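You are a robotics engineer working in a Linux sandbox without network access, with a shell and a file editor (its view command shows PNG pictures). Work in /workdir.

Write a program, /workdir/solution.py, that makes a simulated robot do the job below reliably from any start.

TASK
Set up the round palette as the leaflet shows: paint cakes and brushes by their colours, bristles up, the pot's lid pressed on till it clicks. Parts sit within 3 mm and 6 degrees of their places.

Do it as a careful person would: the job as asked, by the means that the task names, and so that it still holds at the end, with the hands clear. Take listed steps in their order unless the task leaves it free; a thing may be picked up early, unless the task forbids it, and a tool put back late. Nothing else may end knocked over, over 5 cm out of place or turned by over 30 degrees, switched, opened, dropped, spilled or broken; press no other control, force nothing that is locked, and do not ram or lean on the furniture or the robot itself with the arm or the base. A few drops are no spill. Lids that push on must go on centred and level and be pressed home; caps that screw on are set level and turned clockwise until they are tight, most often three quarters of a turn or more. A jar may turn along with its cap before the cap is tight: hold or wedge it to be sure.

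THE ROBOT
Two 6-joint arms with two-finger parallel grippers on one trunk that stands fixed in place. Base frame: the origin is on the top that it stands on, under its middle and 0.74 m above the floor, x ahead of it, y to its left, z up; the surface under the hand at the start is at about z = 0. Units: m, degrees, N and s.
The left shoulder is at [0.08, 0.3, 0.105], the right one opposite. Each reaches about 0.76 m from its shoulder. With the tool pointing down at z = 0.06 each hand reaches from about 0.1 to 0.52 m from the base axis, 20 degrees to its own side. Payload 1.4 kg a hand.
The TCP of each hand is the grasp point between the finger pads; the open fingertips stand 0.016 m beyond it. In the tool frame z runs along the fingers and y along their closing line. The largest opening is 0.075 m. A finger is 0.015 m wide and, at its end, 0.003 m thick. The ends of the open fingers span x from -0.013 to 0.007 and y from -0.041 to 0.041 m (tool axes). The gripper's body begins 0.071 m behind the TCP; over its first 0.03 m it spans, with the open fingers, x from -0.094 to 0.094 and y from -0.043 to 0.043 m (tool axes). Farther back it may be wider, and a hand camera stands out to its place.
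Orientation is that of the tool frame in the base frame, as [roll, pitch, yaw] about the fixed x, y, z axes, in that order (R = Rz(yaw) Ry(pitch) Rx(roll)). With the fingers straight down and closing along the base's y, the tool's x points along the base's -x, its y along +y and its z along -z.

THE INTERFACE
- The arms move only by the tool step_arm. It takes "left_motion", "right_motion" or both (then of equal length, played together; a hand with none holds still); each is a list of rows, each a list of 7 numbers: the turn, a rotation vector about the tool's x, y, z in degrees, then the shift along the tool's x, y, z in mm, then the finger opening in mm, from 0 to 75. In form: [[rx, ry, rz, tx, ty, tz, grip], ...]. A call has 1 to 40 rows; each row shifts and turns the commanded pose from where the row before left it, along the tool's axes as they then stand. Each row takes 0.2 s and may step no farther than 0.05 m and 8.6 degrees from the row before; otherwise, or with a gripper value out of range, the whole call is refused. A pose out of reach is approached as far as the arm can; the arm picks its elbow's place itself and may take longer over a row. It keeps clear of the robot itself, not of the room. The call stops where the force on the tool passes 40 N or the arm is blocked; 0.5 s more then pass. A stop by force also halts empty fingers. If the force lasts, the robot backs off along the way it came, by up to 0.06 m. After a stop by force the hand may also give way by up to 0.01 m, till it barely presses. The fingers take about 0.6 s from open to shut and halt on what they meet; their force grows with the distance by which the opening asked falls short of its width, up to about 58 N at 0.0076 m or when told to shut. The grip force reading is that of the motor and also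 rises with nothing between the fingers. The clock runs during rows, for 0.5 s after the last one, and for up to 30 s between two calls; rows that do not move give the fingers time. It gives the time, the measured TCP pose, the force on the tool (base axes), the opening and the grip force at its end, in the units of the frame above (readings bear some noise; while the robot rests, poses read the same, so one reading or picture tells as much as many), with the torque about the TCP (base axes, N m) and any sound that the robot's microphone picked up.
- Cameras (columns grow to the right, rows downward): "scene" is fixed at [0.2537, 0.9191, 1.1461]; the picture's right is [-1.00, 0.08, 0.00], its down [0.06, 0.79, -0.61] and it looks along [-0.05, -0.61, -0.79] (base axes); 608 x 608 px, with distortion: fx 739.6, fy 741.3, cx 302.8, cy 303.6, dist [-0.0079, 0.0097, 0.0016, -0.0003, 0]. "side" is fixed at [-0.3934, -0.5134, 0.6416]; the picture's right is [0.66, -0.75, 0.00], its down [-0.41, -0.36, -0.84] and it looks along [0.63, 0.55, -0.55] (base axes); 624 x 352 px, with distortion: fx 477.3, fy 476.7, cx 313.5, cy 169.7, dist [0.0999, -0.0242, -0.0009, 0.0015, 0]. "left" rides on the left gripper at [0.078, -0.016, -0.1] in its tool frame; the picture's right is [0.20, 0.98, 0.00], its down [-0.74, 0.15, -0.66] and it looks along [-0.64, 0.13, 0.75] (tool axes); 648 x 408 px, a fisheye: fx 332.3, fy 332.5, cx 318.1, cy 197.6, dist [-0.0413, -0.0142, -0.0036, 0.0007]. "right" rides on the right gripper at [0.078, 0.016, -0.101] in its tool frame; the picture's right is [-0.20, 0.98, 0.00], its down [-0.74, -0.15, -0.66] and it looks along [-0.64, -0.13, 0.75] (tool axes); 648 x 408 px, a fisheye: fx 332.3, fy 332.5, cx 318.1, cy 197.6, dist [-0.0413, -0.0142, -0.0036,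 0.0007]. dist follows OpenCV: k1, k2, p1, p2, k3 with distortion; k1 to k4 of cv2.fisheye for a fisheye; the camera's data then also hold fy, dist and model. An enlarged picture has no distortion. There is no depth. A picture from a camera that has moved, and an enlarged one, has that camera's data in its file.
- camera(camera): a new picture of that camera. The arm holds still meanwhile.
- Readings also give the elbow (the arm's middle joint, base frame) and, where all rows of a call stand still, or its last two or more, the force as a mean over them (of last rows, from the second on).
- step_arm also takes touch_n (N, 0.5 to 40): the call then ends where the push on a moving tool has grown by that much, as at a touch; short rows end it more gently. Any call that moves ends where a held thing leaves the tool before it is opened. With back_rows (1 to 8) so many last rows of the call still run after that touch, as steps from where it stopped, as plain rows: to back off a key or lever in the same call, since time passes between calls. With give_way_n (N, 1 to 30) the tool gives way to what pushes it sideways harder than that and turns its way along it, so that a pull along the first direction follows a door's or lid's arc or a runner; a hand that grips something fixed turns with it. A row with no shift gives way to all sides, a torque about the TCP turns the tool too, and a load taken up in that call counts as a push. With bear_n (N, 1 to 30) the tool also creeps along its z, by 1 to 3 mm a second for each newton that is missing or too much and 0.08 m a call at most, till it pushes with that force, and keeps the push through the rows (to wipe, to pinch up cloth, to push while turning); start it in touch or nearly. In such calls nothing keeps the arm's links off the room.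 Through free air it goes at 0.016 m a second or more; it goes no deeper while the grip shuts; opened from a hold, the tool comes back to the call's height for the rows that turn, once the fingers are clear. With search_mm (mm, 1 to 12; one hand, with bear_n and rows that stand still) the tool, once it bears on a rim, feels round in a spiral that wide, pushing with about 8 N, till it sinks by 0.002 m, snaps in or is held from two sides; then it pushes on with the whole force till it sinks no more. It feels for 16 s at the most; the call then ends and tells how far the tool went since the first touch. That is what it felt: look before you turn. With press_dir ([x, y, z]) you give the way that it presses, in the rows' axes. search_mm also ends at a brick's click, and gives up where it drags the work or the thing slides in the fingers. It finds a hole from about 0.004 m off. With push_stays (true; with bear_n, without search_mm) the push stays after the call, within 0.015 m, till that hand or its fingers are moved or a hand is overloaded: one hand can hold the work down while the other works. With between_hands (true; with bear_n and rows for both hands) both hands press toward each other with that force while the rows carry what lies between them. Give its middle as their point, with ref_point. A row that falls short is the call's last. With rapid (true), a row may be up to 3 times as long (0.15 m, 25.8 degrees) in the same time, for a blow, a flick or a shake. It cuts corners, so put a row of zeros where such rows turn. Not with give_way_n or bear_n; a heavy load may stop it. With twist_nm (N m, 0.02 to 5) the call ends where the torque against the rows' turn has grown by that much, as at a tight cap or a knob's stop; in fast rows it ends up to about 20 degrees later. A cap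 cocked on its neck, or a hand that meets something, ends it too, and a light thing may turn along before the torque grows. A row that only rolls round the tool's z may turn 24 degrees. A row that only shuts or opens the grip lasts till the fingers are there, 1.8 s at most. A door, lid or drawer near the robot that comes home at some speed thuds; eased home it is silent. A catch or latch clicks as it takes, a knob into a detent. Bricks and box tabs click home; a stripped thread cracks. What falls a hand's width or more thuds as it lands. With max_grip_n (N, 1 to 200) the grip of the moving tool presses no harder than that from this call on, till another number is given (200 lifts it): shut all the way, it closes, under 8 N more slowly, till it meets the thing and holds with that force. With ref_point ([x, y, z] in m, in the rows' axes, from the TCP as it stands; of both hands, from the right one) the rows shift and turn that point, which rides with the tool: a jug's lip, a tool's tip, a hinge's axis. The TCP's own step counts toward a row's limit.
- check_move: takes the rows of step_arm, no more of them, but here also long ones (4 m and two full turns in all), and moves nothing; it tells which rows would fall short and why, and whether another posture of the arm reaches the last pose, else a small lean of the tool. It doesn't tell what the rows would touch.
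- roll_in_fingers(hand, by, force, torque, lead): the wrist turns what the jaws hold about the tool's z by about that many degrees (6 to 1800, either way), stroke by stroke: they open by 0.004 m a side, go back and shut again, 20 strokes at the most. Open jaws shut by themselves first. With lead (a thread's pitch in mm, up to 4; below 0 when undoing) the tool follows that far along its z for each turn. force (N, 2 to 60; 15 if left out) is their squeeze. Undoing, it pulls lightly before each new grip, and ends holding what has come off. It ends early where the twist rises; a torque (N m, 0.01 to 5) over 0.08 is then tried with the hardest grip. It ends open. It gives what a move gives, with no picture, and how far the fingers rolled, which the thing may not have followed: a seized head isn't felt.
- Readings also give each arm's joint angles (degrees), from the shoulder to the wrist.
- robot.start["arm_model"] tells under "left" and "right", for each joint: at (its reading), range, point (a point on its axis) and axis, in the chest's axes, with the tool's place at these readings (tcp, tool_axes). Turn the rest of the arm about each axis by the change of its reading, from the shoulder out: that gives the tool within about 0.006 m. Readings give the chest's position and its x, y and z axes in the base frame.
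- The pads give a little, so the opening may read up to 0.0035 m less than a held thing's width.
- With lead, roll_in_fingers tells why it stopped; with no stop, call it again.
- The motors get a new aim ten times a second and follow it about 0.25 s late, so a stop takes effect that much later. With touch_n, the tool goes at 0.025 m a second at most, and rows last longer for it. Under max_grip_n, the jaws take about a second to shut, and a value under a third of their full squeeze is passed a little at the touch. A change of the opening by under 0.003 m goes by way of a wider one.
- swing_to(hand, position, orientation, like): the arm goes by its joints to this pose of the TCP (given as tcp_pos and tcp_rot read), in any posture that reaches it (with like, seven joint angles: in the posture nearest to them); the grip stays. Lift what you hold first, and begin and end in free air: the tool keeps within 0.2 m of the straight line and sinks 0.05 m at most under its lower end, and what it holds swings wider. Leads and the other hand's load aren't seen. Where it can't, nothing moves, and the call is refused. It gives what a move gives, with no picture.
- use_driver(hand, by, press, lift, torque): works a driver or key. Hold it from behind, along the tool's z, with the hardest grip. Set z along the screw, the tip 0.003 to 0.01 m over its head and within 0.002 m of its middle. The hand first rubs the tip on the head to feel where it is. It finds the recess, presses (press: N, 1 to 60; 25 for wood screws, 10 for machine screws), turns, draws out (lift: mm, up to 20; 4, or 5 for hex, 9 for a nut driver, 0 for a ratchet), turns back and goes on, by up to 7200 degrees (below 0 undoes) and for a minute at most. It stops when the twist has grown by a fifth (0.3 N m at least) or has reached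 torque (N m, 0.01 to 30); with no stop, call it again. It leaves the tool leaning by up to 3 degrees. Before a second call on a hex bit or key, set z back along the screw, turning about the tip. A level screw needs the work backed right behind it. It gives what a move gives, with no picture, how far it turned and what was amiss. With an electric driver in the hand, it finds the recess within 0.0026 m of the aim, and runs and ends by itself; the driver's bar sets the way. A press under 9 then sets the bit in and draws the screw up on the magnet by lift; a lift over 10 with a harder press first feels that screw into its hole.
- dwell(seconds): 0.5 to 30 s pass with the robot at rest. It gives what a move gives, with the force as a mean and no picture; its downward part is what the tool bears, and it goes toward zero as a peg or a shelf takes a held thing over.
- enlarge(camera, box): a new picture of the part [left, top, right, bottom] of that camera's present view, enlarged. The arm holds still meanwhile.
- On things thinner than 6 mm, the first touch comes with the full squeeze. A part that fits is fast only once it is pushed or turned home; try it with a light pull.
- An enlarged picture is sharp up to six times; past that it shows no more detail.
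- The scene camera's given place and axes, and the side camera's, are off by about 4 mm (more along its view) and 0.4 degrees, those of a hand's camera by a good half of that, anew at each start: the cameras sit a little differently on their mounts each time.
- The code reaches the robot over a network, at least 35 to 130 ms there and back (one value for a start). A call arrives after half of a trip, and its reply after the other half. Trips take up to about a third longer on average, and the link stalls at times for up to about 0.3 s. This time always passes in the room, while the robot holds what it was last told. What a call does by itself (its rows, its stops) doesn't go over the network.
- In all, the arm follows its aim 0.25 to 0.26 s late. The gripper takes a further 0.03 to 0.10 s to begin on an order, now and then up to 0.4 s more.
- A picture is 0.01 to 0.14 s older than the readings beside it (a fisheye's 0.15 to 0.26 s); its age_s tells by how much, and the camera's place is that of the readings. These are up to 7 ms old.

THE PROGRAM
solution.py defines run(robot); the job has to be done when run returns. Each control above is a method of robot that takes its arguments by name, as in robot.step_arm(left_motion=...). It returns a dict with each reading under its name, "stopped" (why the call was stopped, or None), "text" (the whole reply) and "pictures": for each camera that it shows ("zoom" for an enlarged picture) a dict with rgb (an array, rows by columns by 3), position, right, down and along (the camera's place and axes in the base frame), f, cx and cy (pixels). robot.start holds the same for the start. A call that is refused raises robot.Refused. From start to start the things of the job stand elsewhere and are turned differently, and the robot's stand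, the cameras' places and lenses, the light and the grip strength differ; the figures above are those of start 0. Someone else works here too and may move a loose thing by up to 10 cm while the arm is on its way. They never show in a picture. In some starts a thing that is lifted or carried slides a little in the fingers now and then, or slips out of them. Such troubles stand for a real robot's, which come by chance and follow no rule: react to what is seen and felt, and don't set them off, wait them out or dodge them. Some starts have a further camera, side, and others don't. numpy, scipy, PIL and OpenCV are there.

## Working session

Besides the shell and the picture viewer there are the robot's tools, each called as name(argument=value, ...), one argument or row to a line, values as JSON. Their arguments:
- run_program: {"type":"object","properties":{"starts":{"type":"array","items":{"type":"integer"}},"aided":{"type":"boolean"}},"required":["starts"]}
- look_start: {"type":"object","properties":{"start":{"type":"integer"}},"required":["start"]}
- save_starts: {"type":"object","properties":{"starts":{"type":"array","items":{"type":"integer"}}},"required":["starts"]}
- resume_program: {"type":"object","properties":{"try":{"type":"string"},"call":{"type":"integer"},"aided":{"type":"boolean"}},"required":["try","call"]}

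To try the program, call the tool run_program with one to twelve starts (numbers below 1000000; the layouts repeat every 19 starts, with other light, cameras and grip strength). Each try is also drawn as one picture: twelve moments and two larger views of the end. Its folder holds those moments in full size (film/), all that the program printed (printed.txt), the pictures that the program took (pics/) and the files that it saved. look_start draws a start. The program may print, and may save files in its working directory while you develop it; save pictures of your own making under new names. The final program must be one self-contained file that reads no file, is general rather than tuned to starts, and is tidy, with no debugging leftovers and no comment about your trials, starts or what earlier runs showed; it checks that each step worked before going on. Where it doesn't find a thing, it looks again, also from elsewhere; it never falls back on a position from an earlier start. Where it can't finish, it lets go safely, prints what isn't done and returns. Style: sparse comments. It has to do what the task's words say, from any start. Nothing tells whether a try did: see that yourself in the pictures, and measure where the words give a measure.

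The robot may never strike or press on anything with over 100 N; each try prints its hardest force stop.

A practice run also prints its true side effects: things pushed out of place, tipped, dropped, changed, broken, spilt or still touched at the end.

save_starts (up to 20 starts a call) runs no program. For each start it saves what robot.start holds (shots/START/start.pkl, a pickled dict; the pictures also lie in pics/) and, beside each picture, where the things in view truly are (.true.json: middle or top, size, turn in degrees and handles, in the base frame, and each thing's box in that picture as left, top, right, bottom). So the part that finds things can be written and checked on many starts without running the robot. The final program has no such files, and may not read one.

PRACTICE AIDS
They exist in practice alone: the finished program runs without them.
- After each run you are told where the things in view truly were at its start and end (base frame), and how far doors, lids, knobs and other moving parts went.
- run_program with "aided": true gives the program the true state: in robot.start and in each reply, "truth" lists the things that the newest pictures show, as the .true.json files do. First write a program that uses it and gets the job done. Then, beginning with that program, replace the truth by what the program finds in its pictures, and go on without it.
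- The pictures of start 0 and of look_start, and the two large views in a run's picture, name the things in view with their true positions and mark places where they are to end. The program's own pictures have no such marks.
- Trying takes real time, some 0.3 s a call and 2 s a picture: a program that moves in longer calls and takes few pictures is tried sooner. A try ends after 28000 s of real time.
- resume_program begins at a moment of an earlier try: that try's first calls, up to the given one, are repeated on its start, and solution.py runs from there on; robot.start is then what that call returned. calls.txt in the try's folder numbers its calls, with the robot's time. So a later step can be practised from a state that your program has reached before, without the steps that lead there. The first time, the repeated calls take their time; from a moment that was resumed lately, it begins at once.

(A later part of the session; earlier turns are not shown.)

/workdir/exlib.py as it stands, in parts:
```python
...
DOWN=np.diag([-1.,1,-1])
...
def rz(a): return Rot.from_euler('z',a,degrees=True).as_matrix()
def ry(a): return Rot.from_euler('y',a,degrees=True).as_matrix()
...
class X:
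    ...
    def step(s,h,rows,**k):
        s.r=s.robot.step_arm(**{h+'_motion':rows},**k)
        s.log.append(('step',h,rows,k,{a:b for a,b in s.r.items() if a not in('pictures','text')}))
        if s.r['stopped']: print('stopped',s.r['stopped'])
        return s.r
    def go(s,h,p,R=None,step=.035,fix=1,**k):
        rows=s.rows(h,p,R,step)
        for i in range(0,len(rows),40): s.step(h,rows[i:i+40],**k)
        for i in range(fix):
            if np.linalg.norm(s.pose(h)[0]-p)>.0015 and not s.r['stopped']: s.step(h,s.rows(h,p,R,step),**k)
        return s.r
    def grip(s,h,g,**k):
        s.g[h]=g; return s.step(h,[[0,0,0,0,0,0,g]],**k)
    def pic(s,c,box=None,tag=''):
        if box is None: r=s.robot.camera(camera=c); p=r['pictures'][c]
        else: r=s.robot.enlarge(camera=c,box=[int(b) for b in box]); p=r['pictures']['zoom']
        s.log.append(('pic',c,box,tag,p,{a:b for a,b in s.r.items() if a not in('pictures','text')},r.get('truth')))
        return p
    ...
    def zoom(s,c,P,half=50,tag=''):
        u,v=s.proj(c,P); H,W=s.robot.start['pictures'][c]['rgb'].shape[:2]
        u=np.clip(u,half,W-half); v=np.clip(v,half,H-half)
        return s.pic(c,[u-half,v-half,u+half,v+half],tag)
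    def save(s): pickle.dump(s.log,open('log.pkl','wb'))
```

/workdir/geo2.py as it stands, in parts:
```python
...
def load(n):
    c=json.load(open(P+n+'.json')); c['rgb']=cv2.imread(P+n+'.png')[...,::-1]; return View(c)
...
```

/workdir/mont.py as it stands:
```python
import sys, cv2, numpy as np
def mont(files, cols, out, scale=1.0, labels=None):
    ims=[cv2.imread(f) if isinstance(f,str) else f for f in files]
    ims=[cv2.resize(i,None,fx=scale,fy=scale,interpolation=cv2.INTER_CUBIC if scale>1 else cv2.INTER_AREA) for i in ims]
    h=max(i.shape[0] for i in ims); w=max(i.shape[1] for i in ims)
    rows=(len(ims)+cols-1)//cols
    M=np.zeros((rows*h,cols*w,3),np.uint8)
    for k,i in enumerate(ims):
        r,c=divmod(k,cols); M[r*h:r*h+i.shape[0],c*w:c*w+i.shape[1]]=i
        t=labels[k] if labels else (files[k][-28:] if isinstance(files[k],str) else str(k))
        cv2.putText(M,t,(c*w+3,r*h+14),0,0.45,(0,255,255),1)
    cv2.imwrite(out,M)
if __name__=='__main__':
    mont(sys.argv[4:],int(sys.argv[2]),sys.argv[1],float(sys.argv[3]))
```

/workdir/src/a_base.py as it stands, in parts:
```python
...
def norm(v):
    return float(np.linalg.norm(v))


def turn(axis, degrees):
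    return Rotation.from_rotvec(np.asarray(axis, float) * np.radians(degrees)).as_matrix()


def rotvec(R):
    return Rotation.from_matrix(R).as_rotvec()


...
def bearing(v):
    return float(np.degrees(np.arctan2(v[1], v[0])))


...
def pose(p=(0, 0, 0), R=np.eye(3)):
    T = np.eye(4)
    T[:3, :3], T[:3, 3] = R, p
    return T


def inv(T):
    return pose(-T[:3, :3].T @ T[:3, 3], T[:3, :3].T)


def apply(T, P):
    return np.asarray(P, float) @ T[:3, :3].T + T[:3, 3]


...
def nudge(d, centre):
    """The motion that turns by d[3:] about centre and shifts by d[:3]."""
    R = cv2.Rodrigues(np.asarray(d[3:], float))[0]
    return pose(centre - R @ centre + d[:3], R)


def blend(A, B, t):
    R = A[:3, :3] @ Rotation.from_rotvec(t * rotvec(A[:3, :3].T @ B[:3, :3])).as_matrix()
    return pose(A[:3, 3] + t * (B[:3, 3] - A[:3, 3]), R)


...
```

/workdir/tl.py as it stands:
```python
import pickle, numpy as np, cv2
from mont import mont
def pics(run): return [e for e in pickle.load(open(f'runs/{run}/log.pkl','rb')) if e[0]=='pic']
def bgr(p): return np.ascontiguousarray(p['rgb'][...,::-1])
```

View /workdir/v/a.png

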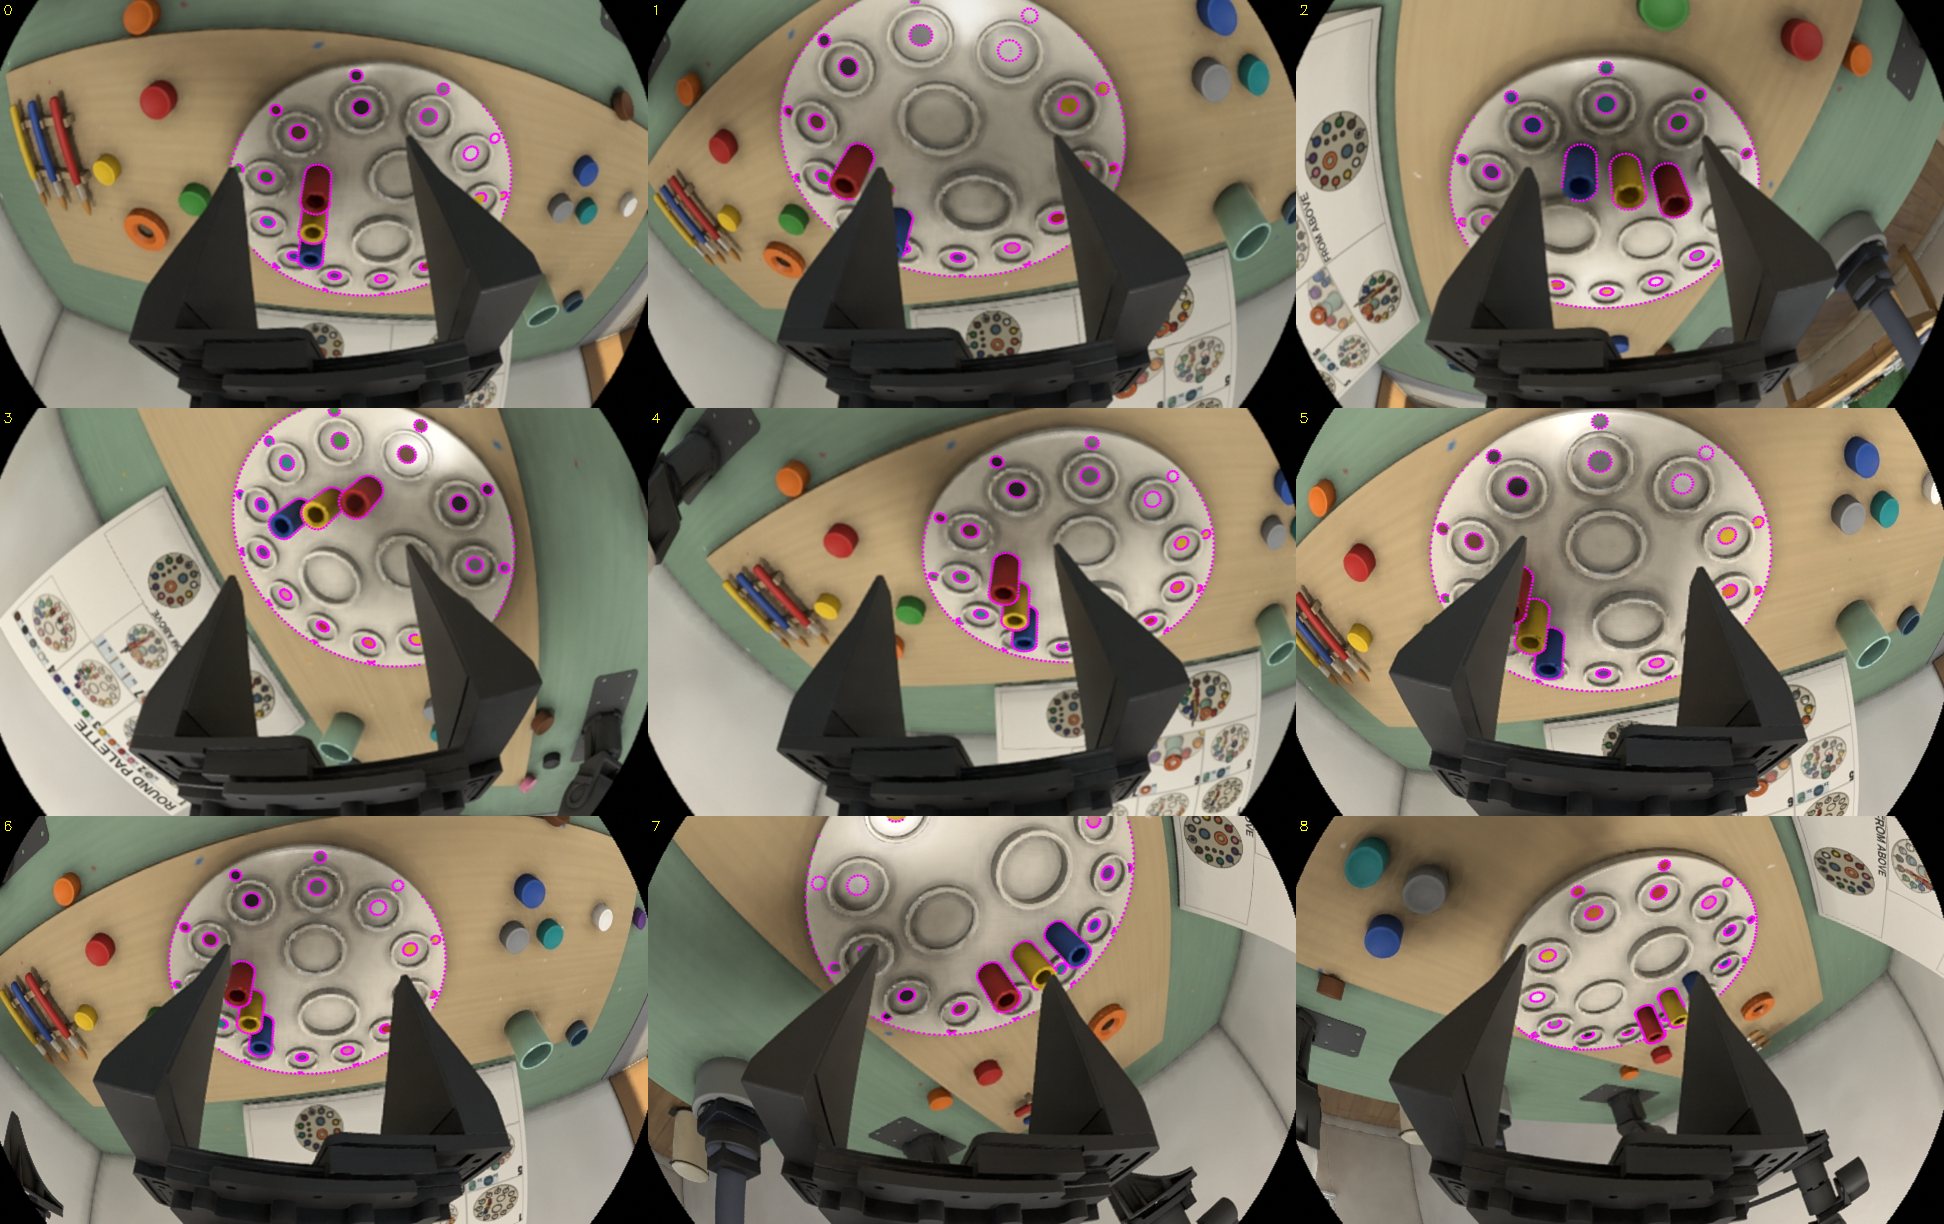

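```bash
cd /workdir; cat > cal2.py <<'E'
import pickle
exec(open('src/a_base.py').read())
np.set_printoptions(precision=2,suppress=True,linewidth=170)
for run,oy in (('004_start4',-.1),('004_start0',0)):
    D=pickle.load(open(f'runs/{run}/cal.pkl','rb'))
    T0=pose([.313,.008+oy,.022])
    for h,tag,r,Tr,Tc,sh,cnt,sp in D[:34] if oy else D[34:56]:
        Tt=T0@Tc
        tool=pose(r[h+'_tcp_pos'],Rotation.from_euler('xyz',r[h+'_tcp_rot'],degrees=True).as_matrix())
        M=inv(tool)@Tr; true=Tt@inv(M)
        print(h[0],tag[0],'%.2f'%sh,np.array(r[h+'_joint angles'])[[0,1,3,4,5,6]].round(0),'dp',((true[:3,3]-tool[:3,3])*1e3).round(1),'dr tool',np.degrees(rotvec(tool[:3,:3].T@true[:3,:3])))
    print(M.round(4).tolist())
E
python3 cal2.py
```

```text
r c 0.96 [ 46.  -0. 102.  78.  90.  38.] dp [-14.1   4.7  -1. ] dr tool [-2.24 -2.65 -1.94]
r h 0.98 [ 46.  -0. 103.  78.  90.  38.] dp [-15.6  11.   -1.3] dr tool [-1.32 -2.52 -2.23]
r h 0.97 [ 46.  -1. 103.  77.  90.  38.] dp [-14.5   9.8  -0.9] dr tool [-2.83 -2.66 -2.12]
r h 0.97 [ 46.  -0. 103.  78.  90.  38.] dp [-15.1  10.   -0.9] dr tool [-2.25 -1.83 -1.95]
r h 0.96 [ 46.  -0. 103.  78.  90.  38.] dp [-15.6  11.   -1.2] dr tool [-2.   -2.88 -2.21]
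r h 0.96 [ 46.  -1. 103.  78.  90.  39.] dp [-14.7  10.   -1. ] dr tool [-2.36 -2.58 -0.99]
r h 0.97 [ 46.  -0. 103.  77.  90.  38.] dp [-15.9  10.3  -1.1] dr tool [-2.23 -2.67 -3.39]
r c 0.97 [47. 16. 88. 76. 90. 64.] dp [-15.4   8.6   0.4] dr tool [-3.15 -1.43 -2.47]
r h 0.98 [47. 16. 88. 75. 90. 64.] dp [-15.2  13.   -0.4] dr tool [-2.69 -1.48 -2.27]
r h 0.98 [47. 16. 89. 75. 90. 64.] dp [-13.6  11.6   1. ] dr tool [-4.22 -1.41 -1.98]
r h 0.97 [47. 16. 88. 76. 90. 64.] dp [-13.9  11.   -0.9] dr tool [-3.19 -0.5  -1.92]
r h 0.38 [47. 16. 88. 75. 90. 64.] dp [-13.   12.1  10.7] dr tool [-1.49  0.82 -3.28]
r h 0.98 [47. 16. 88. 76. 90. 64.] dp [-14.3  11.5  -0.2] dr tool [-3.12 -1.36 -1.62]
r h 0.98 [47. 16. 88. 75. 90. 64.] dp [-15.8  11.9  -0.6] dr tool [-3.05 -1.33 -3.67]
r c 0.97 [ 48.  12.  94.  75.  90. -79.] dp [-9.2  8.   0.1] dr tool [ 3.5  -0.92 -1.28]
r c 0.98 [44. 10. 84. 86. 90.  1.] dp [-13.7   8.4  -2.7] dr tool [-0.14 -3.5  -3.47]
r c 0.97 [ 42.   9.  91.  80.  90. -15.] dp [-15.1   8.5   1.5] dr tool [ 0.78 -3.43 -0.68]
r c 0.93 [55.  9. 84. 86. 90. 82.] dp [-15.1  12.9   0.1] dr tool [-3.18 -0.31 -3.03]
r c 0.93 [ 69. -26. 131.  54. 118.  78.] dp [-22.7  15.6   4.3] dr tool [-2.14  1.35 -0.38]
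r c 0.93 [ 39. -18. 106.  81.  79.  55.] dp [-15.   10.    0.4] dr tool [-2.95 -2.85 -2.7 ]
r c 0.96 [ 54. -23. 126.  65. 108. -22.] dp [-16.2   7.9   0.7] dr tool [ 0.59 -3.03  0.18]
r c 0.96 [  25.   -6.  102.   76.   77. -101.] dp [-5.7  2.4  3.3] dr tool [ 4.03  0.96 -1.49]
r c 0.99 [ 47.  22.  80.  84.  91. -17.] dp [-10.6   5.3  -2.7] dr tool [ 0.91 -3.58 -3.11]
r c 0.99 [ 53.  22.  82.  87. 112.  38.] dp [-15.5  11.7  -6.6] dr tool [-2.83 -2.65 -1.67]
r c 0.95 [ 40. -32. 119.  76.  94. -46.] dp [-11.2   5.5   2.5] dr tool [ 2.71 -2.28 -1.82]
r c 0.98 [ 38.  21.  82.  85.  97. -70.] dp [-13.2   4.4   0.4] dr tool [ 4.39 -2.16 -0.91]
r c 0.94 [ 54.   8.  99.  86. 103.  27.] dp [-14.2  10.8  -5.5] dr tool [-1.97 -3.06 -1.97]
r c 0.97 [ 56.  -9. 102.  85. 100.  71.] dp [-17.3  13.9  -2.4] dr tool [-2.78 -0.66 -2.79]
r c 0.89 [ -11.  -18.  126.   63.   54. -104.] dp [-5.9 -8.2  3.6] dr tool [ 3.69  0.63 -3.89]
r c 0.96 [ 62.   8.  91.  82. 114.  -4.] dp [-15.9   4.5  -4.2] dr tool [-0.26 -3.93 -1.11]
r c 0.97 [ 44.   2. 100.  75.  90.  47.] dp [-14.8  11.    0.1] dr tool [-2.07 -2.4  -3.36]
r c 0.99 [ 27. -26. 120.  67.  83. -33.] dp [-11.    5.2   2.6] dr tool [ 1.95 -3.04 -1.34]
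r c 0.66 [ 40.  -3. 112.  60.  79.  44.] dp [-13.9   3.8   2.7] dr tool [-2.09 -2.32 -4.42]
r c 0.96 [  6.   7. 101.  84.  61. -88.] dp [-4.4 -1.2 -2.5] dr tool [ 4.2  -0.42 -3.15]
[[-0.2012, -0.7388, -0.6431, 0.0773], [0.9795, -0.1519, -0.132, 0.0162], [-0.0002, -0.6565, 0.7543, -0.101], [0.0, 0.0, 0.0, 1.0]]
l c 0.98 [52. 20. 84. 75. 90. 30.] dp [ 0.2  6.3 -0.7] dr tool [-3.25 -1.34  4.26]
l h 0.97 [52. 20. 84. 75. 90. 30.] dp [ 0.8  2.6 -1.6] dr tool [-2.85 -1.4   4.56]
l h 0.97 [52. 21. 84. 76. 90. 30.] dp [-0.7  1.7 -1.1] dr tool [-3.93 -1.46  4.81]
l h 0.97 [52. 21. 84. 76. 90. 30.] dp [ 1.3  2.7 -1.2] dr tool [-3.12 -0.75  4.53]
l h 0.99 [52. 20. 84. 75. 90. 30.] dp [-0.7  2.1 -1.5] dr tool [-3.28 -2.37  4.96]
l h 0.97 [52. 20. 84. 75. 90. 30.] dp [-0.2  1.9 -1.7] dr tool [-3.21 -1.33  5.72]
l h 0.97 [52. 21. 84. 76. 90. 30.] dp [ 0.5  2.6 -1.2] dr tool [-3.19 -1.38  3.75]
l c 0.94 [ 53.  36.  63.  81.  90. -16.] dp [ 2.8 -2.   0.5] dr tool [-3.05  1.11  4.27]
l h 0.97 [ 53.  36.  63.  82.  90. -16.] dp [ 2.  -1.2 -0.3] dr tool [-2.4   1.19  4.52]
l h 0.96 [ 53.  36.  63.  81.  90. -16.] dp [ 1.7 -1.7  0.4] dr tool [-3.32  0.97  4.83]
l h 0.97 [ 53.  34.  66.  79.  90. -16.] dp [ 0.3 -2.   0.3] dr tool [-2.9   1.8   5.04]
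l h 0.96 [ 53.  33.  66.  79.  90. -17.] dp [ 2.7 -1.4  0.2] dr tool [-3.16  0.7   4.64]
l h 0.98 [ 53.  34.  66.  79.  90. -17.] dp [ 0.3 -2.6 -0.2] dr tool [-2.98  1.32  5.78]
l h 0.96 [ 53.  34.  66.  79.  90. -16.] dp [ 2.2 -1.   0.7] dr tool [-3.06  1.28  4.3 ]
l c 0.97 [56. 16. 78. 86. 90. 40.] dp [ 2.4  1.9 -3.4] dr tool [-3.04 -1.75  5.76]
l c 0.99 [ 54.  23.  82.  75.  90. -42.] dp [ 0.3 -4.5  1.7] dr tool [-2.34  2.22  4.08]
l c 0.99 [49. 30. 62. 88. 90. -7.] dp [ 0.7 -1.5  0.2] dr tool [-3.08  0.65  5.78]
l c 0.96 [49. 31. 70. 80. 90.  8.] dp [0.5 0.9 1.2] dr tool [-3.41 -0.22  5.44]
l c 0.99 [ 49.  12.  80.  76.  97. -57.] dp [-2.2 -5.3  3.2] dr tool [-1.4   2.45  4.38]
l c 0.99 [42. 15. 85. 80. 80. 66.] dp [-3.7  4.5 -3.2] dr tool [-2.04 -2.86  5.86]
l c 0.95 [ 40.  20.  81.  76.  81. -78.] dp [-1. -4.  1.] dr tool [-0.44  2.85  4.19]
l c 0.95 [ 28. -22. 129.  48.  64. -63.] dp [1.  1.1 0.1] dr tool [-0.83  2.81  5.13]
[[0.2006, -0.7393, -0.6428, 0.0778], [0.9797, 0.1518, 0.1311, -0.0158], [0.0006, -0.656, 0.7547, -0.1003], [0.0, 0.0, 0.0, 1.0]]
```

```bash
cd /workdir; cat > src/c_kin.py <<'E'


SIDE = {'left': 1, 'right': -1}
UPPER, FORE, BEND, WRIST = 0.264, 0.2522, 13.77, 0.074
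HAND = np.array([0.044, 0.0, 0.1664])
LIMITS = np.array([[-140, -86, 4, -86.5, -85, -115], [140, 115, 172, 86.5, 85, 115]])


def base_of(hand):
    return np.array([0.06, 0.3 * SIDE[hand], 0.105])


def about(k, degrees):
    c, s = np.cos(np.radians(degrees)), np.sin(np.radians(degrees))
    return np.array([[[1, 0, 0], [0, c, -s], [0, s, c]], [[c, 0, s], [0, 1, 0], [-s, 0, c]],
                     [[c, -s, 0], [s, c, 0], [0, 0, 1]]][k])


def chain(hand, q):
    """The tool's pose, and a point on each joint's axis with that axis."""
    R0 = about(2, q[0])
    shoulder = base_of(hand) + 0.02 * R0[:, 0]
    elbow = shoulder + UPPER * R0 @ about(1, q[1])[:, 2]
    wrist = elbow + FORE * R0 @ about(1, q[1] + q[2] - BEND)[:, 2]
    R1 = R0 @ about(1, q[1] + q[2] + q[3])
    centre = wrist + WRIST * R1[:, 2]
    R = R1 @ about(0, q[4]) @ about(2, q[5])
    points = np.array([base_of(hand), shoulder, elbow, wrist, centre, centre])
    return pose(centre + R @ HAND, R), points, np.array([Z, R0[:, 1], R0[:, 1], R0[:, 1], R1[:, 0], R[:, 2]])


def joints(hand, T):
    """The joint angles for a tool pose; past the arm's reach, those of the stretched arm."""
    R = T[:3, :3]
    centre = T[:3, 3] - R @ HAND - base_of(hand)
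    yaw = bearing(centre)
    M = about(2, -yaw) @ R
    pitch = np.degrees(np.arctan2(M[0, 2], M[2, 2])) % 360
    M = about(1, -pitch) @ M
    r = norm(centre[:2]) - 0.02 - WRIST * np.sin(np.radians(pitch))
    z = centre[2] - WRIST * np.cos(np.radians(pitch))
    fold = np.arccos(np.clip((r * r + z * z - UPPER ** 2 - FORE ** 2) / (2 * UPPER * FORE), -1, 1))
    lift = np.degrees(np.arctan2(r, z) - np.arctan2(FORE * np.sin(fold), UPPER + FORE * np.cos(fold)))
    elbow = np.degrees(fold) + BEND
    return np.array([yaw, lift, elbow, pitch - lift - elbow, np.degrees(np.arctan2(-M[1, 2], M[2, 2])),
                     np.degrees(np.arctan2(-M[0, 1], M[0, 0]))])


def gravity(hand, q):
    """The torque of the links' weight about each joint, from rough masses."""
    T, points, axes = chain(hand, q)
    places = [(points[1] + points[2]) / 2, (points[2] + points[3]) / 2, (points[3] + points[4]) / 2,
              points[4] + 0.02 * T[:3, 2], apply(T, [-0.036, 0, -0.08])]
    loads = np.array([1.3, 1.0, 0.45, 0.4, 0.7])
    return np.array([np.cross(loads[max(j - 1, 0):] @ (places[max(j - 1, 0):] - points[j]), -9.81 * Z) @ axes[j]
                     for j in range(6)])
E
cat > cal3.py <<'E'
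import pickle
for f in ('a_base','c_kin'): exec(open(f'src/{f}.py').read())
np.set_printoptions(precision=2,suppress=True,linewidth=170)
def tool(r,h): return pose(r[h+'_tcp_pos'],Rotation.from_euler('xyz',r[h+'_tcp_rot'],degrees=True).as_matrix())
def qread(r,h):
    q=np.array(r[h+'_joint angles'])[[0,1,3,4,5,6]]; q[4]-=90
    if h=='left': q*=[-1,1,1,1,-1,-1]
    return q
def paths(run):
    L=pickle.load(open(f'runs/{run}/log.pkl','rb')); out=[]; cur={'left':[],'right':[]}; last={}
    for e in L:
        if e[0]=='step':
            h=e[1]; T=tool(e[4],h); Ts=[T]
            for row in e[2][::-1][:-1]:
                T=T@inv(pose(np.array(row[3:6])/1e3,Rotation.from_rotvec(row[:3],degrees=True).as_matrix())); Ts.append(T)
            cur[h]+=[joints(h,t) for t in Ts[::-1]]
        elif e[3] in('cal','hyst'): out.append(np.array(cur[e[1]]))
    return out
def playstate(P,b):
    x=P[0].copy()
    for q in P: x=np.clip(x,q-b,q+b)
    return (x-P[-1])/b
if __name__=='__main__':
  for run,oy in (('004_start4',-.1),('004_start0',0)):
    D=pickle.load(open(f'runs/{run}/cal.pkl','rb')); PP=paths(run)
    for h in ('right','left'):
        d=[(x,p) for x,p in zip(D,PP) if x[0]==h and x[5]>.85]
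        Q=np.array([joints(h,tool(x[2],h)) for x,p in d]); print(run,h,'ik-read',(Q-[qread(x[2],h) for x,p in d]).mean(0),(Q-[qread(x[2],h) for x,p in d]).std(0))
        G=np.array([gravity(h,q) for q in Q]); S=np.array([playstate(p,np.full(6,.5)) for x,p in d])
        M=[inv(tool(x[2],h))@x[3] for x,p in d]; M0=blend(M[0],M[1],.5)
        def parts(y): return pose([.313+y[0],.008+oy+y[1],.022+y[2]],turn(Z,y[3])),y[4:10],y[10:16],y[16:22],M0@nudge(np.r_[y[22:25],np.radians(y[25:28])],np.zeros(3))
        def res(y):
            T0,off,sag,pl,M=parts(y); o=[]
            for (x,p),q,g,s in zip(d,Q,G,S):
                A=chain(h,q+off+sag*g+pl*s)[0]; B=T0@x[4]@inv(M)
                o.append(np.r_[(B[:3,3]-A[:3,3])*1e3,np.degrees(rotvec(B[:3,:3]@A[:3,:3].T))*3])
            return np.concatenate(o+[y/np.r_[.02,.02,.0005,3,[3]*6,[1]*6,[1]*6,[.002]*3,[.3]*3]])
        s=least_squares(res,np.zeros(28),x_scale=np.r_[[1e-3]*3,[1]*19,[1e-3]*3,[1]*3]); y=s.x
        print(' pal',y[:3]*1e3,y[3].round(2),'off',y[4:10],'\n sag',y[10:16],'play',y[16:22],'mount',y[22:25]*1e3,y[25:28])
        print(' res',s.fun[:-28].reshape(-1,6).std(0)/[1,1,1,3,3,3])
        T0,off,sag,pl,M=parts(y)
        E=np.array([joints(h,T0@x[4]@inv(M))-q-off for (x,p),q in zip(d,Q)])
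        if h=='right' and oy:
            for e,g,s in zip(E,G,S): print('   ',e,g.round(1),s.round(1))
E
python3 cal3.py
```

```text
004_start4 right ik-read [-0.01  0.02 -0.03  0.02 -0.01  0.  ] [0.03 0.04 0.05 0.05 0.04 0.04]
 pal [19.25  4.33  0.11] 0.66 off [ 0.48  0.45 -0.54 -3.17 -0.57 -2.2 ] 
 sag [-0.   -0.04 -0.04  0.36  0.89  0.  ] play [0.31 0.26 0.21 0.25 0.32 0.81] mount [ 0.81 -4.58 -2.22] [ 0.03 -0.23 -0.3 ]
 res [0.93 1.04 1.2  0.26 0.31 0.51]
    [-0.91 -1.02  0.54 -0.05  0.11 -0.75] [ 0.  5.  5. -0.  0.  0.] [-1.  -1.   1.   1.   0.3 -1. ]
    [ 0.66  0.48 -0.84  0.56  0.85  0.51] [ 0.  5.  5. -0.  0.  0.] [ 1.  1. -1.  1.  1.  1.]
    [-0.43 -0.62  0.21 -0.45 -0.33 -0.35] [ 0.   4.9  5.  -0.   0.  -0. ] [-1. -1.  1. -1. -1. -1.]
    [-0.37  0.27 -0.56  0.49 -0.36 -0.18] [ 0.  5.  5. -0.  0. -0.] [-1.  1. -1.  1. -1. -1.]
    [ 0.33 -0.38 -0.04 -0.16  0.39  0.25] [ 0.  5.  5. -0.  0.  0.] [ 1. -1.  1. -1.  1.  1.]
    [-0.25 -0.44  0.08 -0.16  0.07  0.86] [ 0.  5.  5. -0.  0. -0.] [-0.9 -0.8  0.8 -0.9  1.   1. ]
    [ 0.27 -0.16 -0.17 -0.1   0.11 -0.96] [ 0.  5.  5. -0.  0.  0.] [ 1.   0.5 -0.5 -0.5  1.  -1. ]
    [-0.24 -0.88  0.49 -0.08  0.24 -0.54] [ 0.   7.3  5.  -0.   0.   0. ] [-1. -1.  1.  1.  1. -1.]
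    [ 0.35  0.08 -0.57  0.29  0.56  0.22] [ 0.   7.4  5.  -0.   0.1  0. ] [ 1.  1. -1.  1.  1.  1.]
    [-0.37 -1.15  0.9  -1.18 -0.28 -0.25] [ 0.   7.3  5.1 -0.   0.  -0. ] [-1. -1.  1. -1. -1. -1.]
    [-0.58  0.04 -0.23  0.06 -0.62 -0.39] [ 0.   7.4  5.  -0.   0.1 -0. ] [-1.  1. -1.  1. -1. -1.]
    [-0.13 -0.35  0.01 -0.13  0.24  0.31] [ 0.   7.4  5.1 -0.   0.  -0. ] [ 0.2 -1.   1.  -1.   0.8  1. ]
    [ 0.22 -0.09 -0.19 -0.13  0.23 -1.38] [ 0.   7.4  5.1 -0.   0.  -0. ] [ 0.2  1.  -1.  -0.3  0.8 -1. ]
    [ 0.14  0.43 -1.04  0.71  0.17  1.03] [ 0.   6.8  5.1 -0.  -0.1 -0. ] [ 0.9  1.  -1.   1.   0.9  1. ]
    [ 0.32  0.14 -0.37 -0.08  0.04 -1.05] [ 0.   6.3  4.9 -0.   0.  -0. ] [ 1.   1.   1.  -1.   0.8 -1. ]
    [ 0.35  0.07 -1.31  1.11  0.01  1.7 ] [ 0.   6.3  5.  -0.1 -0.   0. ] [ 1.   1.  -1.   1.   0.2  1. ]
    [-0.23  0.08 -0.34 -0.06  0.38 -1.02] [ 0.   6.3  5.   0.   0.1 -0. ] [-1.   1.   1.  -1.   0.7 -1. ]
    [-0.46  0.63 -1.14  1.04 -1.5   0.19] [ 0.   2.1  5.6  0.6 -0.2 -0. ] [-1.  1. -1.  1. -1.  1.]
    [ 0.65 -1.12  0.99 -1.17  1.12  0.89] [ 0.   2.6  5.2  0.3  0.2 -0. ] [ 1. -1.  1. -1.  1.  1.]
    [-0.27  0.19 -0.62  0.47 -0.62  0.97] [ 0.   2.1  5.4  0.3 -0.2  0. ] [-1.  1. -1.  1. -1.  1.]
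    [ 0.54 -0.23 -0.24 -0.1   0.8   1.97] [0.  4.4 5.3 0.2 0.1 0. ] [ 1. -1.  1. -1.  1.  1.]
    [-0.35  0.1  -0.84  0.42 -0.08 -1.4 ] [ 0.   7.9  4.8 -0.2 -0.  -0. ] [-1.  -1.   1.  -1.  -0.9 -1. ]
    [-0.05 -0.22 -0.05 -0.93 -0.33 -1.24] [ 0.   7.8  4.7 -0.3 -0.2  0. ] [-1.  -1.   0.4 -1.  -1.  -1. ]
    [ 0.64  0.23 -0.29  0.05  0.5   0.75] [ 0.   0.9  5.3  0.4 -0.1  0. ] [ 1.  1. -1. -1.  1.  1.]
    [ 0.36 -1.62  0.98 -0.64 -0.2   1.12] [ 0.   7.8  4.8 -0.2 -0.1 -0. ] [ 1. -1.  1. -1. -1.  1.]
    [-0.29  0.2  -0.62 -0.34 -0.1  -0.96] [ 0.   5.9  4.6 -0.4 -0.1  0. ] [-1.  1. -1. -1. -1. -1.]
    [ 0.15  0.38 -0.17 -0.18  0.14 -1.05] [ 0.   3.8  5.   0.  -0.1  0. ] [-1.   1.  -1.   1.   0.1 -1. ]
    [ 0.05 -0.4  -0.15 -0.11  0.25  0.51] [0.  2.7 5.3 0.3 0.3 0. ] [ 1. -1.  1. -1.  1.  1.]
    [-0.57 -1.36  1.3  -1.28 -0.48 -1.27] [ 0.   6.1  5.  -0.1 -0.3  0. ] [-1. -1.  1. -1. -1. -1.]
    [ 0.52  0.15 -0.66  0.31  0.67 -0.66] [ 0.   5.4  5.1  0.1  0.  -0. ] [ 1.  1. -1.  1.  1. -1.]
    [ 0.53  0.15 -0.31 -0.1   0.21  1.75] [0.  1.9 5.5 0.5 0.  0. ] [ 1.   1.  -1.   0.5  1.   1. ]
    [ 0.39 -0.34 -0.5  -0.38  0.19  1.5 ] [ 0.   5.8  4.7 -0.3  0.3 -0. ] [ 1.  -1.   1.  -1.   0.2  1. ]
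004_start4 left ik-read [ 0.01  0.02 -0.05  0.04  0.    0.01] [0.04 0.05 0.07 0.06 0.04 0.04]
 pal [-1.41  2.54  0.29] 0.01 off [-0.05  0.31  3.52  0.9  -1.32  0.43] 
 sag [-0.   -0.02 -0.47  0.99  1.3   0.42] play [0.2  0.11 0.14 0.17 0.16 0.65] mount [-0.91 -1.86  3.5 ] [-0.07  0.06  0.11]
 res [0.94 1.06 1.   0.39 0.35 0.54]
004_start0 right ik-read [-0.01  0.02 -0.04  0.03 -0.    0.  ] [0.05 0.06 0.08 0.05 0.04 0.05]
 pal [-8.51  0.17  0.07] -0.44 off [-0.61  0.92  0.84  3.53  1.05  2.81] 
 sag [ 0.   -0.01 -0.03  0.82  0.53  0.05] play [0.15 0.07 0.02 0.   0.18 0.44] mount [-0.67 -1.61 -1.24] [-0.07 -0.08 -0.  ]
 res [0.91 0.93 1.16 0.19 0.25 0.39]
004_start0 left ik-read [-0.    0.   -0.03  0.02 -0.    0.01] [0.04 0.04 0.06 0.05 0.05 0.04]
 pal [4.07 4.94 0.07] -0.11 off [-0.85 -0.52  1.27 -0.33 -2.86  4.09] 
 sag [ 0.    0.06 -0.11  0.55  1.54 -0.08] play [0.22 0.2  0.17 0.2  0.16 0.51] mount [ 0.79  1.42 -1.05] [-0.2   0.36  0.31]
 res [0.76 0.61 0.85 0.29 0.29 0.41]
```

```bash
cd /workdir; cat exlib.py > solution.py; cat >> solution.py <<'E'
def run(robot):
    x=X(robot)
    T=robot.start['truth']
    oy=[t for t in T if t['name']=='round brush'][0]['centre'][1]+.352
    C=np.array([.313,oy+.008,.022])
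    h='right'
    def wait():
        x.step(h,[[0,0,0,0,0,0,x.g[h]]]*3)
    x.go('left',[.3,.45,.2],rz(30)@DOWN)
    x.go(h,C+[-.02,0,.11],rz(30)@DOWN)
    for ax,a in ((0,6),(0,-6),(1,6),(1,-6),(2,8),(2,-8),(3,20),(3,-20),(4,20),(4,-20),(5,20),(5,-20)):
        row=[0,0,0,0,0,0,75]; row[ax]=a; r2=list(row); r2[ax]=-a
        x.step(h,[row,[0,0,0,0,0,0,75],r2]); x.pic(h,tag='hyst'); wait(); x.pic(h,tag='cal')
    for ax in (3,4,5):
        for sg,n in ((1,3),(-1,5),(1,3)):
            for i in range(n):
                row=[0,0,0,0,0,0,75]; row[ax]=sg*1.5
                x.step(h,[row,[0,0,0,0,0,0,75],[0,0,0,0,0,0,75]]); x.pic(h,tag='cal')
    for g in (75,55,30,12,0):
        x.grip(h,g); x.pic(h,[190,80,470,360],tag='finger')
    x.go(h,[.3,oy,.16],DOWN); x.grip(h,30)
    for R in (DOWN,rz(90)@DOWN,rz(45)@DOWN,ry(-60)@DOWN):
        x.go(h,[.3,oy,.16],R); wait(); x.zoom('scene',[.3,oy,.19],75,'fingerscene'); x.zoom('side',[.3,oy,.19],60,'fingerside')
    x.save()
E
```

```text
(no output)
```

run_program(
  starts=[4,12],
  aided=true,
)

```text
start 4: the program ran to its end; ended at 94 s after 148 calls; force stops 0; side effects: none; picture: runs/005_start4/film.png
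truly, at the start (base frame, m): paint cake middle [0.295, -0.343, 0.02], turned -90.0 degrees; paint cake middle [0.192, -0.326, 0.02], turned 26.0 degrees; paint cake middle [0.226, -0.278, 0.02], turned -90.0 degrees; paint cake middle [0.154, 0.338, 0.015], turned -92.0 degrees; paint cake middle [0.247, 0.285, 0.02], turned 165.0 degrees; paint cake middle [0.139, 0.079, 0.008], turned -179.0 degrees; paint cake middle [0.328, 0.162, 0.02], turned -123.0 degrees; paint cake middle [0.291, -0.293, 0.02], turned 100.0 degrees; paint cake middle [0.142, 0.17, 0.008], turned 104.0 degrees; paint cake middle [0.149, 0.264, 0.008], turned -42.0 degrees; paint cake middle [0.318, 0.108, 0.02], turned -114.0 degrees; paint cake middle [0.297, 0.228, 0.02], turned -90.0 degrees; round brush middle [0.287, -0.452, 0.028], turned -90.0 degrees; round brush middle [0.287, -0.498, 0.028], turned -90.0 degrees; round brush middle [0.287, -0.406, 0.028], turned -90.0 degrees; rinsing pot middle [0.407, 0.128, 0.04], turned -90.0 degrees
truly, at the end (base frame, m): paint cake middle [0.295, -0.343, 0.02], turned -90.0 degrees; paint cake middle [0.192, -0.326, 0.02], turned 26.0 degrees; paint cake middle [0.226, -0.278, 0.02], turned -90.0 degrees; paint cake middle [0.154, 0.338, 0.015], turned -92.0 degrees; paint cake middle [0.247, 0.285, 0.02], turned 165.0 degrees; paint cake middle [0.139, 0.079, 0.008], turned -179.0 degrees; paint cake middle [0.328, 0.162, 0.02], turned -123.0 degrees; paint cake middle [0.291, -0.293, 0.02], turned 100.0 degrees; paint cake middle [0.142, 0.17, 0.008], turned 104.0 degrees; paint cake middle [0.149, 0.264, 0.008], turned -42.0 degrees; paint cake middle [0.318, 0.108, 0.02], turned -114.0 degrees; paint cake middle [0.297, 0.228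, 0.02], turned -90.0 degrees; round brush middle [0.287, -0.452, 0.028], turned -90.0 degrees; round brush middle [0.287, -0.498, 0.028], turned -90.0 degrees; round brush middle [0.287, -0.406, 0.028], turned -90.0 degrees; rinsing pot middle [0.407, 0.128, 0.04], turned -90.0 degrees

start 12: the program ran to its end; ended at 104 s after 151 calls; force stops 0; side effects: none; picture: runs/005_start12/film.png
truly, at the start (base frame, m): paint cake middle [0.307, -0.328, 0.02], turned -71.0 degrees; paint cake middle [0.211, -0.343, 0.02], turned -21.0 degrees; paint cake middle [0.142, -0.243, 0.008], turned 15.0 degrees; paint cake middle [0.252, 0.308, 0.02], turned 160.0 degrees; paint cake middle [0.326, 0.368, 0.008], turned 1.0 degrees; paint cake middle [0.177, 0.109, 0.02], turned 146.0 degrees; paint cake middle [0.335, 0.134, 0.02], turned -144.0 degrees; paint cake middle [0.297, -0.277, 0.02], turned -90.0 degrees; paint cake middle [0.229, 0.16, 0.02], turned -90.0 degrees; paint cake middle [0.191, 0.225, 0.02], turned 164.0 degrees; paint cake middle [0.273, 0.088, 0.02], turned -176.0 degrees; paint cake middle [0.324, 0.228, 0.02], turned 165.0 degrees; round brush middle [0.287, -0.452, 0.028], turned -90.0 degrees; round brush middle [0.287, -0.498, 0.028], turned -90.0 degrees; round brush middle [0.287, -0.406, 0.028], turned -90.0 degrees; rinsing pot middle [0.477, 0.095, 0.04], turned -164.0 degrees
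truly, at the end (base frame, m): paint cake middle [0.307, -0.328, 0.02], turned -71.0 degrees; paint cake middle [0.211, -0.343, 0.02], turned -21.0 degrees; paint cake middle [0.142, -0.243, 0.008], turned 15.0 degrees; paint cake middle [0.252, 0.308, 0.02], turned 160.0 degrees; paint cake middle [0.326, 0.368, 0.008], turned 1.0 degrees; paint cake middle [0.177, 0.109, 0.02], turned 146.0 degrees; paint cake middle [0.335, 0.134, 0.02], turned -144.0 degrees; paint cake middle [0.297, -0.277, 0.02], turned -90.0 degrees; paint cake middle [0.229, 0.16, 0.02], turned -90.0 degrees; paint cake middle [0.191, 0.225, 0.02], turned 164.0 degrees; paint cake middle [0.273, 0.088, 0.02], turned -176.0 degrees; paint cake middle [0.324, 0.228, 0.02], turned 165.0 degrees; round brush middle [0.287, -0.452, 0.028], turned -90.0 degrees; round brush middle [0.287, -0.498, 0.028], turned -90.0 degrees; round brush middle [0.287, -0.406, 0.028], turned -90.0 degrees; rinsing pot middle [0.477, 0.095, 0.04], turned -164.0 degrees
```

```bash
cd /workdir; sed -i "s/for run,oy in (('004_start4',-.1),('004_start0',0)):/for run,oy in eval(sys.argv[1]):/" cal1.py; python3 cal1.py "(('005_start4',-.1),('005_start12',-.1))" | cut -c1-200; cat > cal4.py <<'E'
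exec(open('cal3.py').read().split("if __name__")[0])
for run in ('005_start4','005_start12'):
    D=pickle.load(open(f'runs/{run}/cal.pkl','rb')); h='right'
    M=inv(tool(D[1][2],h))@D[1][3]; T0=pose([.313,-.092,.022])
    E=[]
    for x in D:
        A=x[3]@inv(M); B=T0@x[4]@inv(M)
        E.append(np.r_[(B[:3,3]-A[:3,3])@A[:3,:3]*1e3,np.degrees(rotvec(A[:3,:3].T@B[:3,:3])),joints(h,B)-joints(h,A),(A[:3,3]-tool(D[1][2],h)[:3,3])@A[:3,:3]*1e3])
    E=np.array(E); E[:,:12]-=np.median(E[:,:12],0)
    print(run)
    for i in range(12): print(i,E[2*i,:6].round(1),E[2*i+1,:3].round(1),E[2*i+1,3:6],E[2*i+1,6:12].round(1))
    if run=='005_start4':
      for e in E[24:]: print(e[12:].round(1),e[:3].round(1),e[3:6])
E
python3 cal4.py
```

```text
005_start4 0.98/360 0.98/363 0.98/359 0.97/358 0.98/366 0.98/364 0.98/355 0.98/360 0.98/362 0.97/358 0.98/362 0.98/366 0.98/374 0.99/364 0.97/351 0.98/361 0.98/370 0.99/367 0.98/353 0.97/354 0.97/359 
005_start12 0.96/347 0.96/353 0.96/352 0.96/348 0.96/347 0.96/348 0.96/347 0.96/350 0.95/346 0.96/350 0.96/357 0.96/353 0.96/347 0.96/355 0.96/348 0.96/352 0.96/351 0.96/351 0.96/349 0.96/353 0.96/352
005_start4
0 [ 0.6  1.4  0.3  0.8  0.  -0.2] [ 0.4  1.  -0.1] [ 0.03  0.   -0.15] [ 0.2 -0.   0.   0.   0.   0. ]
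1 [-0.2 -0.9 -0.4 -0.8 -0.1  0.1] [-0.3 -0.4 -0.1] [-0.08 -0.02  0.04] [-0.1 -0.   0.  -0.  -0.1 -0.1]
2 [-0.8 -0.5 -0.1 -0.1  1.   0.2] [-0.3 -0.3  0.1] [-0.06  0.01  0.05] [-0.1  0.  -0.  -0.  -0.1 -0. ]
3 [-0.2  1.2 -0.   0.1 -1.2 -0.3] [ 0.3  0.8 -0.2] [ 0.   -0.07 -0.2 ] [ 0.2 -0.1  0.1 -0.   0.  -0. ]
4 [ 0.1 -0.3 -0.9 -0.1 -0.1  1.2] [-0.2 -0.2 -0. ] [ 0.02 -0.    0.12] [-0.   0.  -0.  -0.   0.   0.1]
5 [ 0.3  1.1  0.1  0.1 -0.  -1.9] [0.1 1.2 0.2] [-0.    0.   -0.22] [ 0.2  0.   0.  -0.  -0.  -0. ]
6 [ 3.9  0.5  0.5 -0.1 -0.1 -0.2] [0.4 1.1 0. ] [-0.02 -0.03 -0.2 ] [ 0.2 -0.1  0.1 -0.1  0.   0. ]
7 [-2.3 -1.  -0.4  0.   0.   0.1] [-0.3 -0.8  0.1] [0.02 0.02 0.09] [-0.2 -0.   0.  -0.  -0.  -0.1]
8 [ 0.9  3.7  0.2 -0.   0.1 -0.2] [0.3 1.  0.3] [-0.02  0.01 -0.18] [ 0.2 -0.   0.1 -0.1 -0.  -0. ]
9 [ 0.4 -2.7  0.1  0.   0.   0.1] [-0.1  0.  -0.1] [ 0.03 -0.04 -0.01] [-0.  -0.1  0.1 -0.   0.  -0. ]
10 [-0.5  0.3  3.   0.  -0.1 -0. ] [-0.1  0.1 -0. ] [ 0.02 -0.01 -0.06] [ 0.  -0.   0.  -0.  -0.  -0.1]
11 [-0.2 -0.6 -1.9  0.1  0.1  0.1] [-0.1 -0.3  0.1] [0.03 0.03 0.06] [-0.1  0.  -0.   0.   0.   0. ]
[ 1.6  0.6 -0.9] [-0.1 -0.4  0.1] [0.   0.03 0.06]
[ 3.7  0.6 -0.1] [-0.2 -0.7  0.5] [0.03 0.02 0.1 ]
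[ 5.3 -0.4  0.4] [-0.3 -0.   0.2] [0.02 0.05 0.02]
[ 4.  -0.5  0.2] [ 0.1  0.4 -0. ] [ 0.03 -0.   -0.06]
[ 2.3  0.4 -0. ] [ 0.  -0.2 -0.2] [-0.02 -0.02 -0.  ]
[ 0.1  0.4 -0.2] [ 0.   0.3 -0.2] [-0.02 -0.03 -0.07]
[-1.5  0.3 -0.4] [ 0.3  0.7 -0.1] [-0.01 -0.05 -0.1 ]
[-3.6  0.3 -0.3] [ 0.4  1.1 -0. ] [ 0.01 -0.02 -0.15]
[-1.3  0.1  1.2] [0.  0.8 0.2] [ 0.01  0.03 -0.12]
[-1.3  0.   1.1] [0.  0.9 0.2] [ 0.    0.03 -0.13]
[ 0.1  0.5 -0. ] [0.2 0.1 0.1] [-0.    0.02 -0.02]
[ 0.6  2.2 -0.7] [ 0.  -0.3 -0.1] [-0.   -0.01  0.08]
[1.7 2.7 0.6] [-0.1 -0.6  0. ] [-0.    0.01  0.08]
[2.3 4.1 0.8] [-0.2 -0.4  0.1] [0.04 0.04 0.1 ]
[2.8 3.1 0.7] [-0.1  0.3  0.5] [-0.01  0.05 -0.05]
[1.9 2.4 0.3] [0.2 1.1 0. ] [-0.04  0.02 -0.17]
[1.6 1.  0.6] [ 0.3  1.1 -0. ] [-0.01  0.01 -0.21]
[ 1.4 -0.4 -0. ] [0.2 1.1 0.3] [-0.01  0.01 -0.17]
[ 0.7 -1.7 -0.5] [0.  1.1 0.1] [ 0.02 -0.   -0.18]
[ 0.6 -1.6 -0.4] [ 0.1  1.  -0. ] [ 0.02 -0.02 -0.15]
[ 1.1 -0.5 -0.4] [-0.1 -0.   0.3] [ 0.02 -0.01  0.03]
[ 1.5  0.9 -0.1] [-0.2 -0.4 -0. ] [ 0.   -0.01  0.1 ]
[1.2 0.8 2.5] [ 0.1 -0.1 -0.1] [-0.01 -0.   -0.  ]
[0.8 1.5 3.1] [-0.1 -0.6 -0.3] [-0.01 -0.02  0.08]
[1.  1.4 4.6] [-0.3 -0.5  0. ] [-0.01  0.06  0.04]
[1.  1.  4.4] [-0.2 -0.1  0.2] [0.01 0.06 0.  ]
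[-0.2  1.2  2.8] [ 0.   0.  -0.2] [-0.   -0.01  0.02]
[1.1 1.4 1.3] [-0.3 -0.3  0. ] [0.02 0.01 0.07]
[ 0.6  1.1 -0.5] [-0.   0.  -0.1] [-0.02 -0.05  0.03]
[ 0.7  1.9 -2.2] [-0.2 -0.5 -0.1] [ 0.01 -0.03  0.08]
[ 0.6  1.5 -1.8] [ 0.  -0.2 -0.3] [-0.   -0.02  0.01]
[1.9 1.5 0.3] [-0.2 -0.3  0.1] [-0.    0.03  0.07]
[1.3 1.3 1.1] [ 0.   0.  -0.1] [-0.04  0.03  0.01]
005_start12
0 [ 0.1  0.5  0.2  0.6 -0.1 -0.3] [0.1 1.  0.1] [ 0.07  0.01 -0.18] [ 0.2  0.  -0.   0.   0.   0.1]
1 [ 0.1 -0.1 -0.1 -0.4  0.   0.1] [ 0.1 -0.4  0. ] [-0.08 -0.04  0.09] [-0.1 -0.   0.1 -0.  -0.  -0. ]
2 [-0.3 -0.2  0.4 -0.1  0.3  0.1] [-0.1 -0.2  0.2] [-0.04 -0.02  0.1 ] [-0.1  0.  -0.  -0.   0.   0. ]
3 [ 0.3  0.6  0.3 -0.  -0.7 -0.2] [ 0.3  0.9 -0.1] [ 0.04 -0.08 -0.23] [ 0.2 -0.1  0.1 -0.   0.1  0. ]
4 [-0.1 -0.6  0.4 -0.   0.1  0.9] [-0.1 -0.6 -0.1] [-0.06 -0.04  0.13] [-0.1 -0.  -0.   0.  -0.   0. ]
5 [ 0.2  1.2 -0.3 -0.1 -0.  -1. ] [0.2 1.  0.1] [-0.05  0.01 -0.25] [ 0.2  0.  -0.   0.  -0.  -0.1]
6 [ 2.3  0.4 -0.6  0.  -0.  -0.2] [ 0.1  0.8 -0.1] [ 0.04 -0.11 -0.18] [ 0.2 -0.1  0.1 -0.1  0.  -0. ]
7 [-2.1 -0.3 -0.6 -0.1  0.   0. ] [ 0.1 -0.4 -0.1] [-0.04  0.02  0.04] [-0.1 -0.  -0.   0.  -0.  -0. ]
8 [-0.1  0.5 -0.   0.   0.1 -0.1] [ 0.   0.5 -0. ] [ 0.02  0.03 -0.07] [ 0.1  0.  -0.   0.   0.   0. ]
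9 [-0.5 -1.4 -0.1 -0.1 -0.1  0.1] [-0.2  0.1 -0.2] [ 0.   -0.06  0.02] [ 0.   0.  -0.1  0.   0.   0. ]
10 [-0.5  0.7  1.8 -0.  -0.1 -0.1] [-0.1  0.7  0.2] [-0.03 -0.06 -0.14] [ 0.1 -0.  -0.  -0.1 -0.   0. ]
11 [ 0.   0.  -2.2  0.  -0.   0. ] [0.1 0.  0.1] [ 0.    0.02 -0.01] [ 0. -0.  0.  0.  0.  0.]
```

```bash
cd /workdir
python3 -c "
from tl import *
a=pics('005_start4'); b=pics('005_start12')
f=[bgr(e[4]) for e in a if e[3]=='finger']; s=[bgr(e[4]) for e in b if e[3]=='fingerscene']
g=lambda i:(255*(i/255.)**.6).astype(np.uint8)
mont([g(i) for i in [f[0],f[2]]+s],3,'v/a.png')
"
```

```text
(no output)
```

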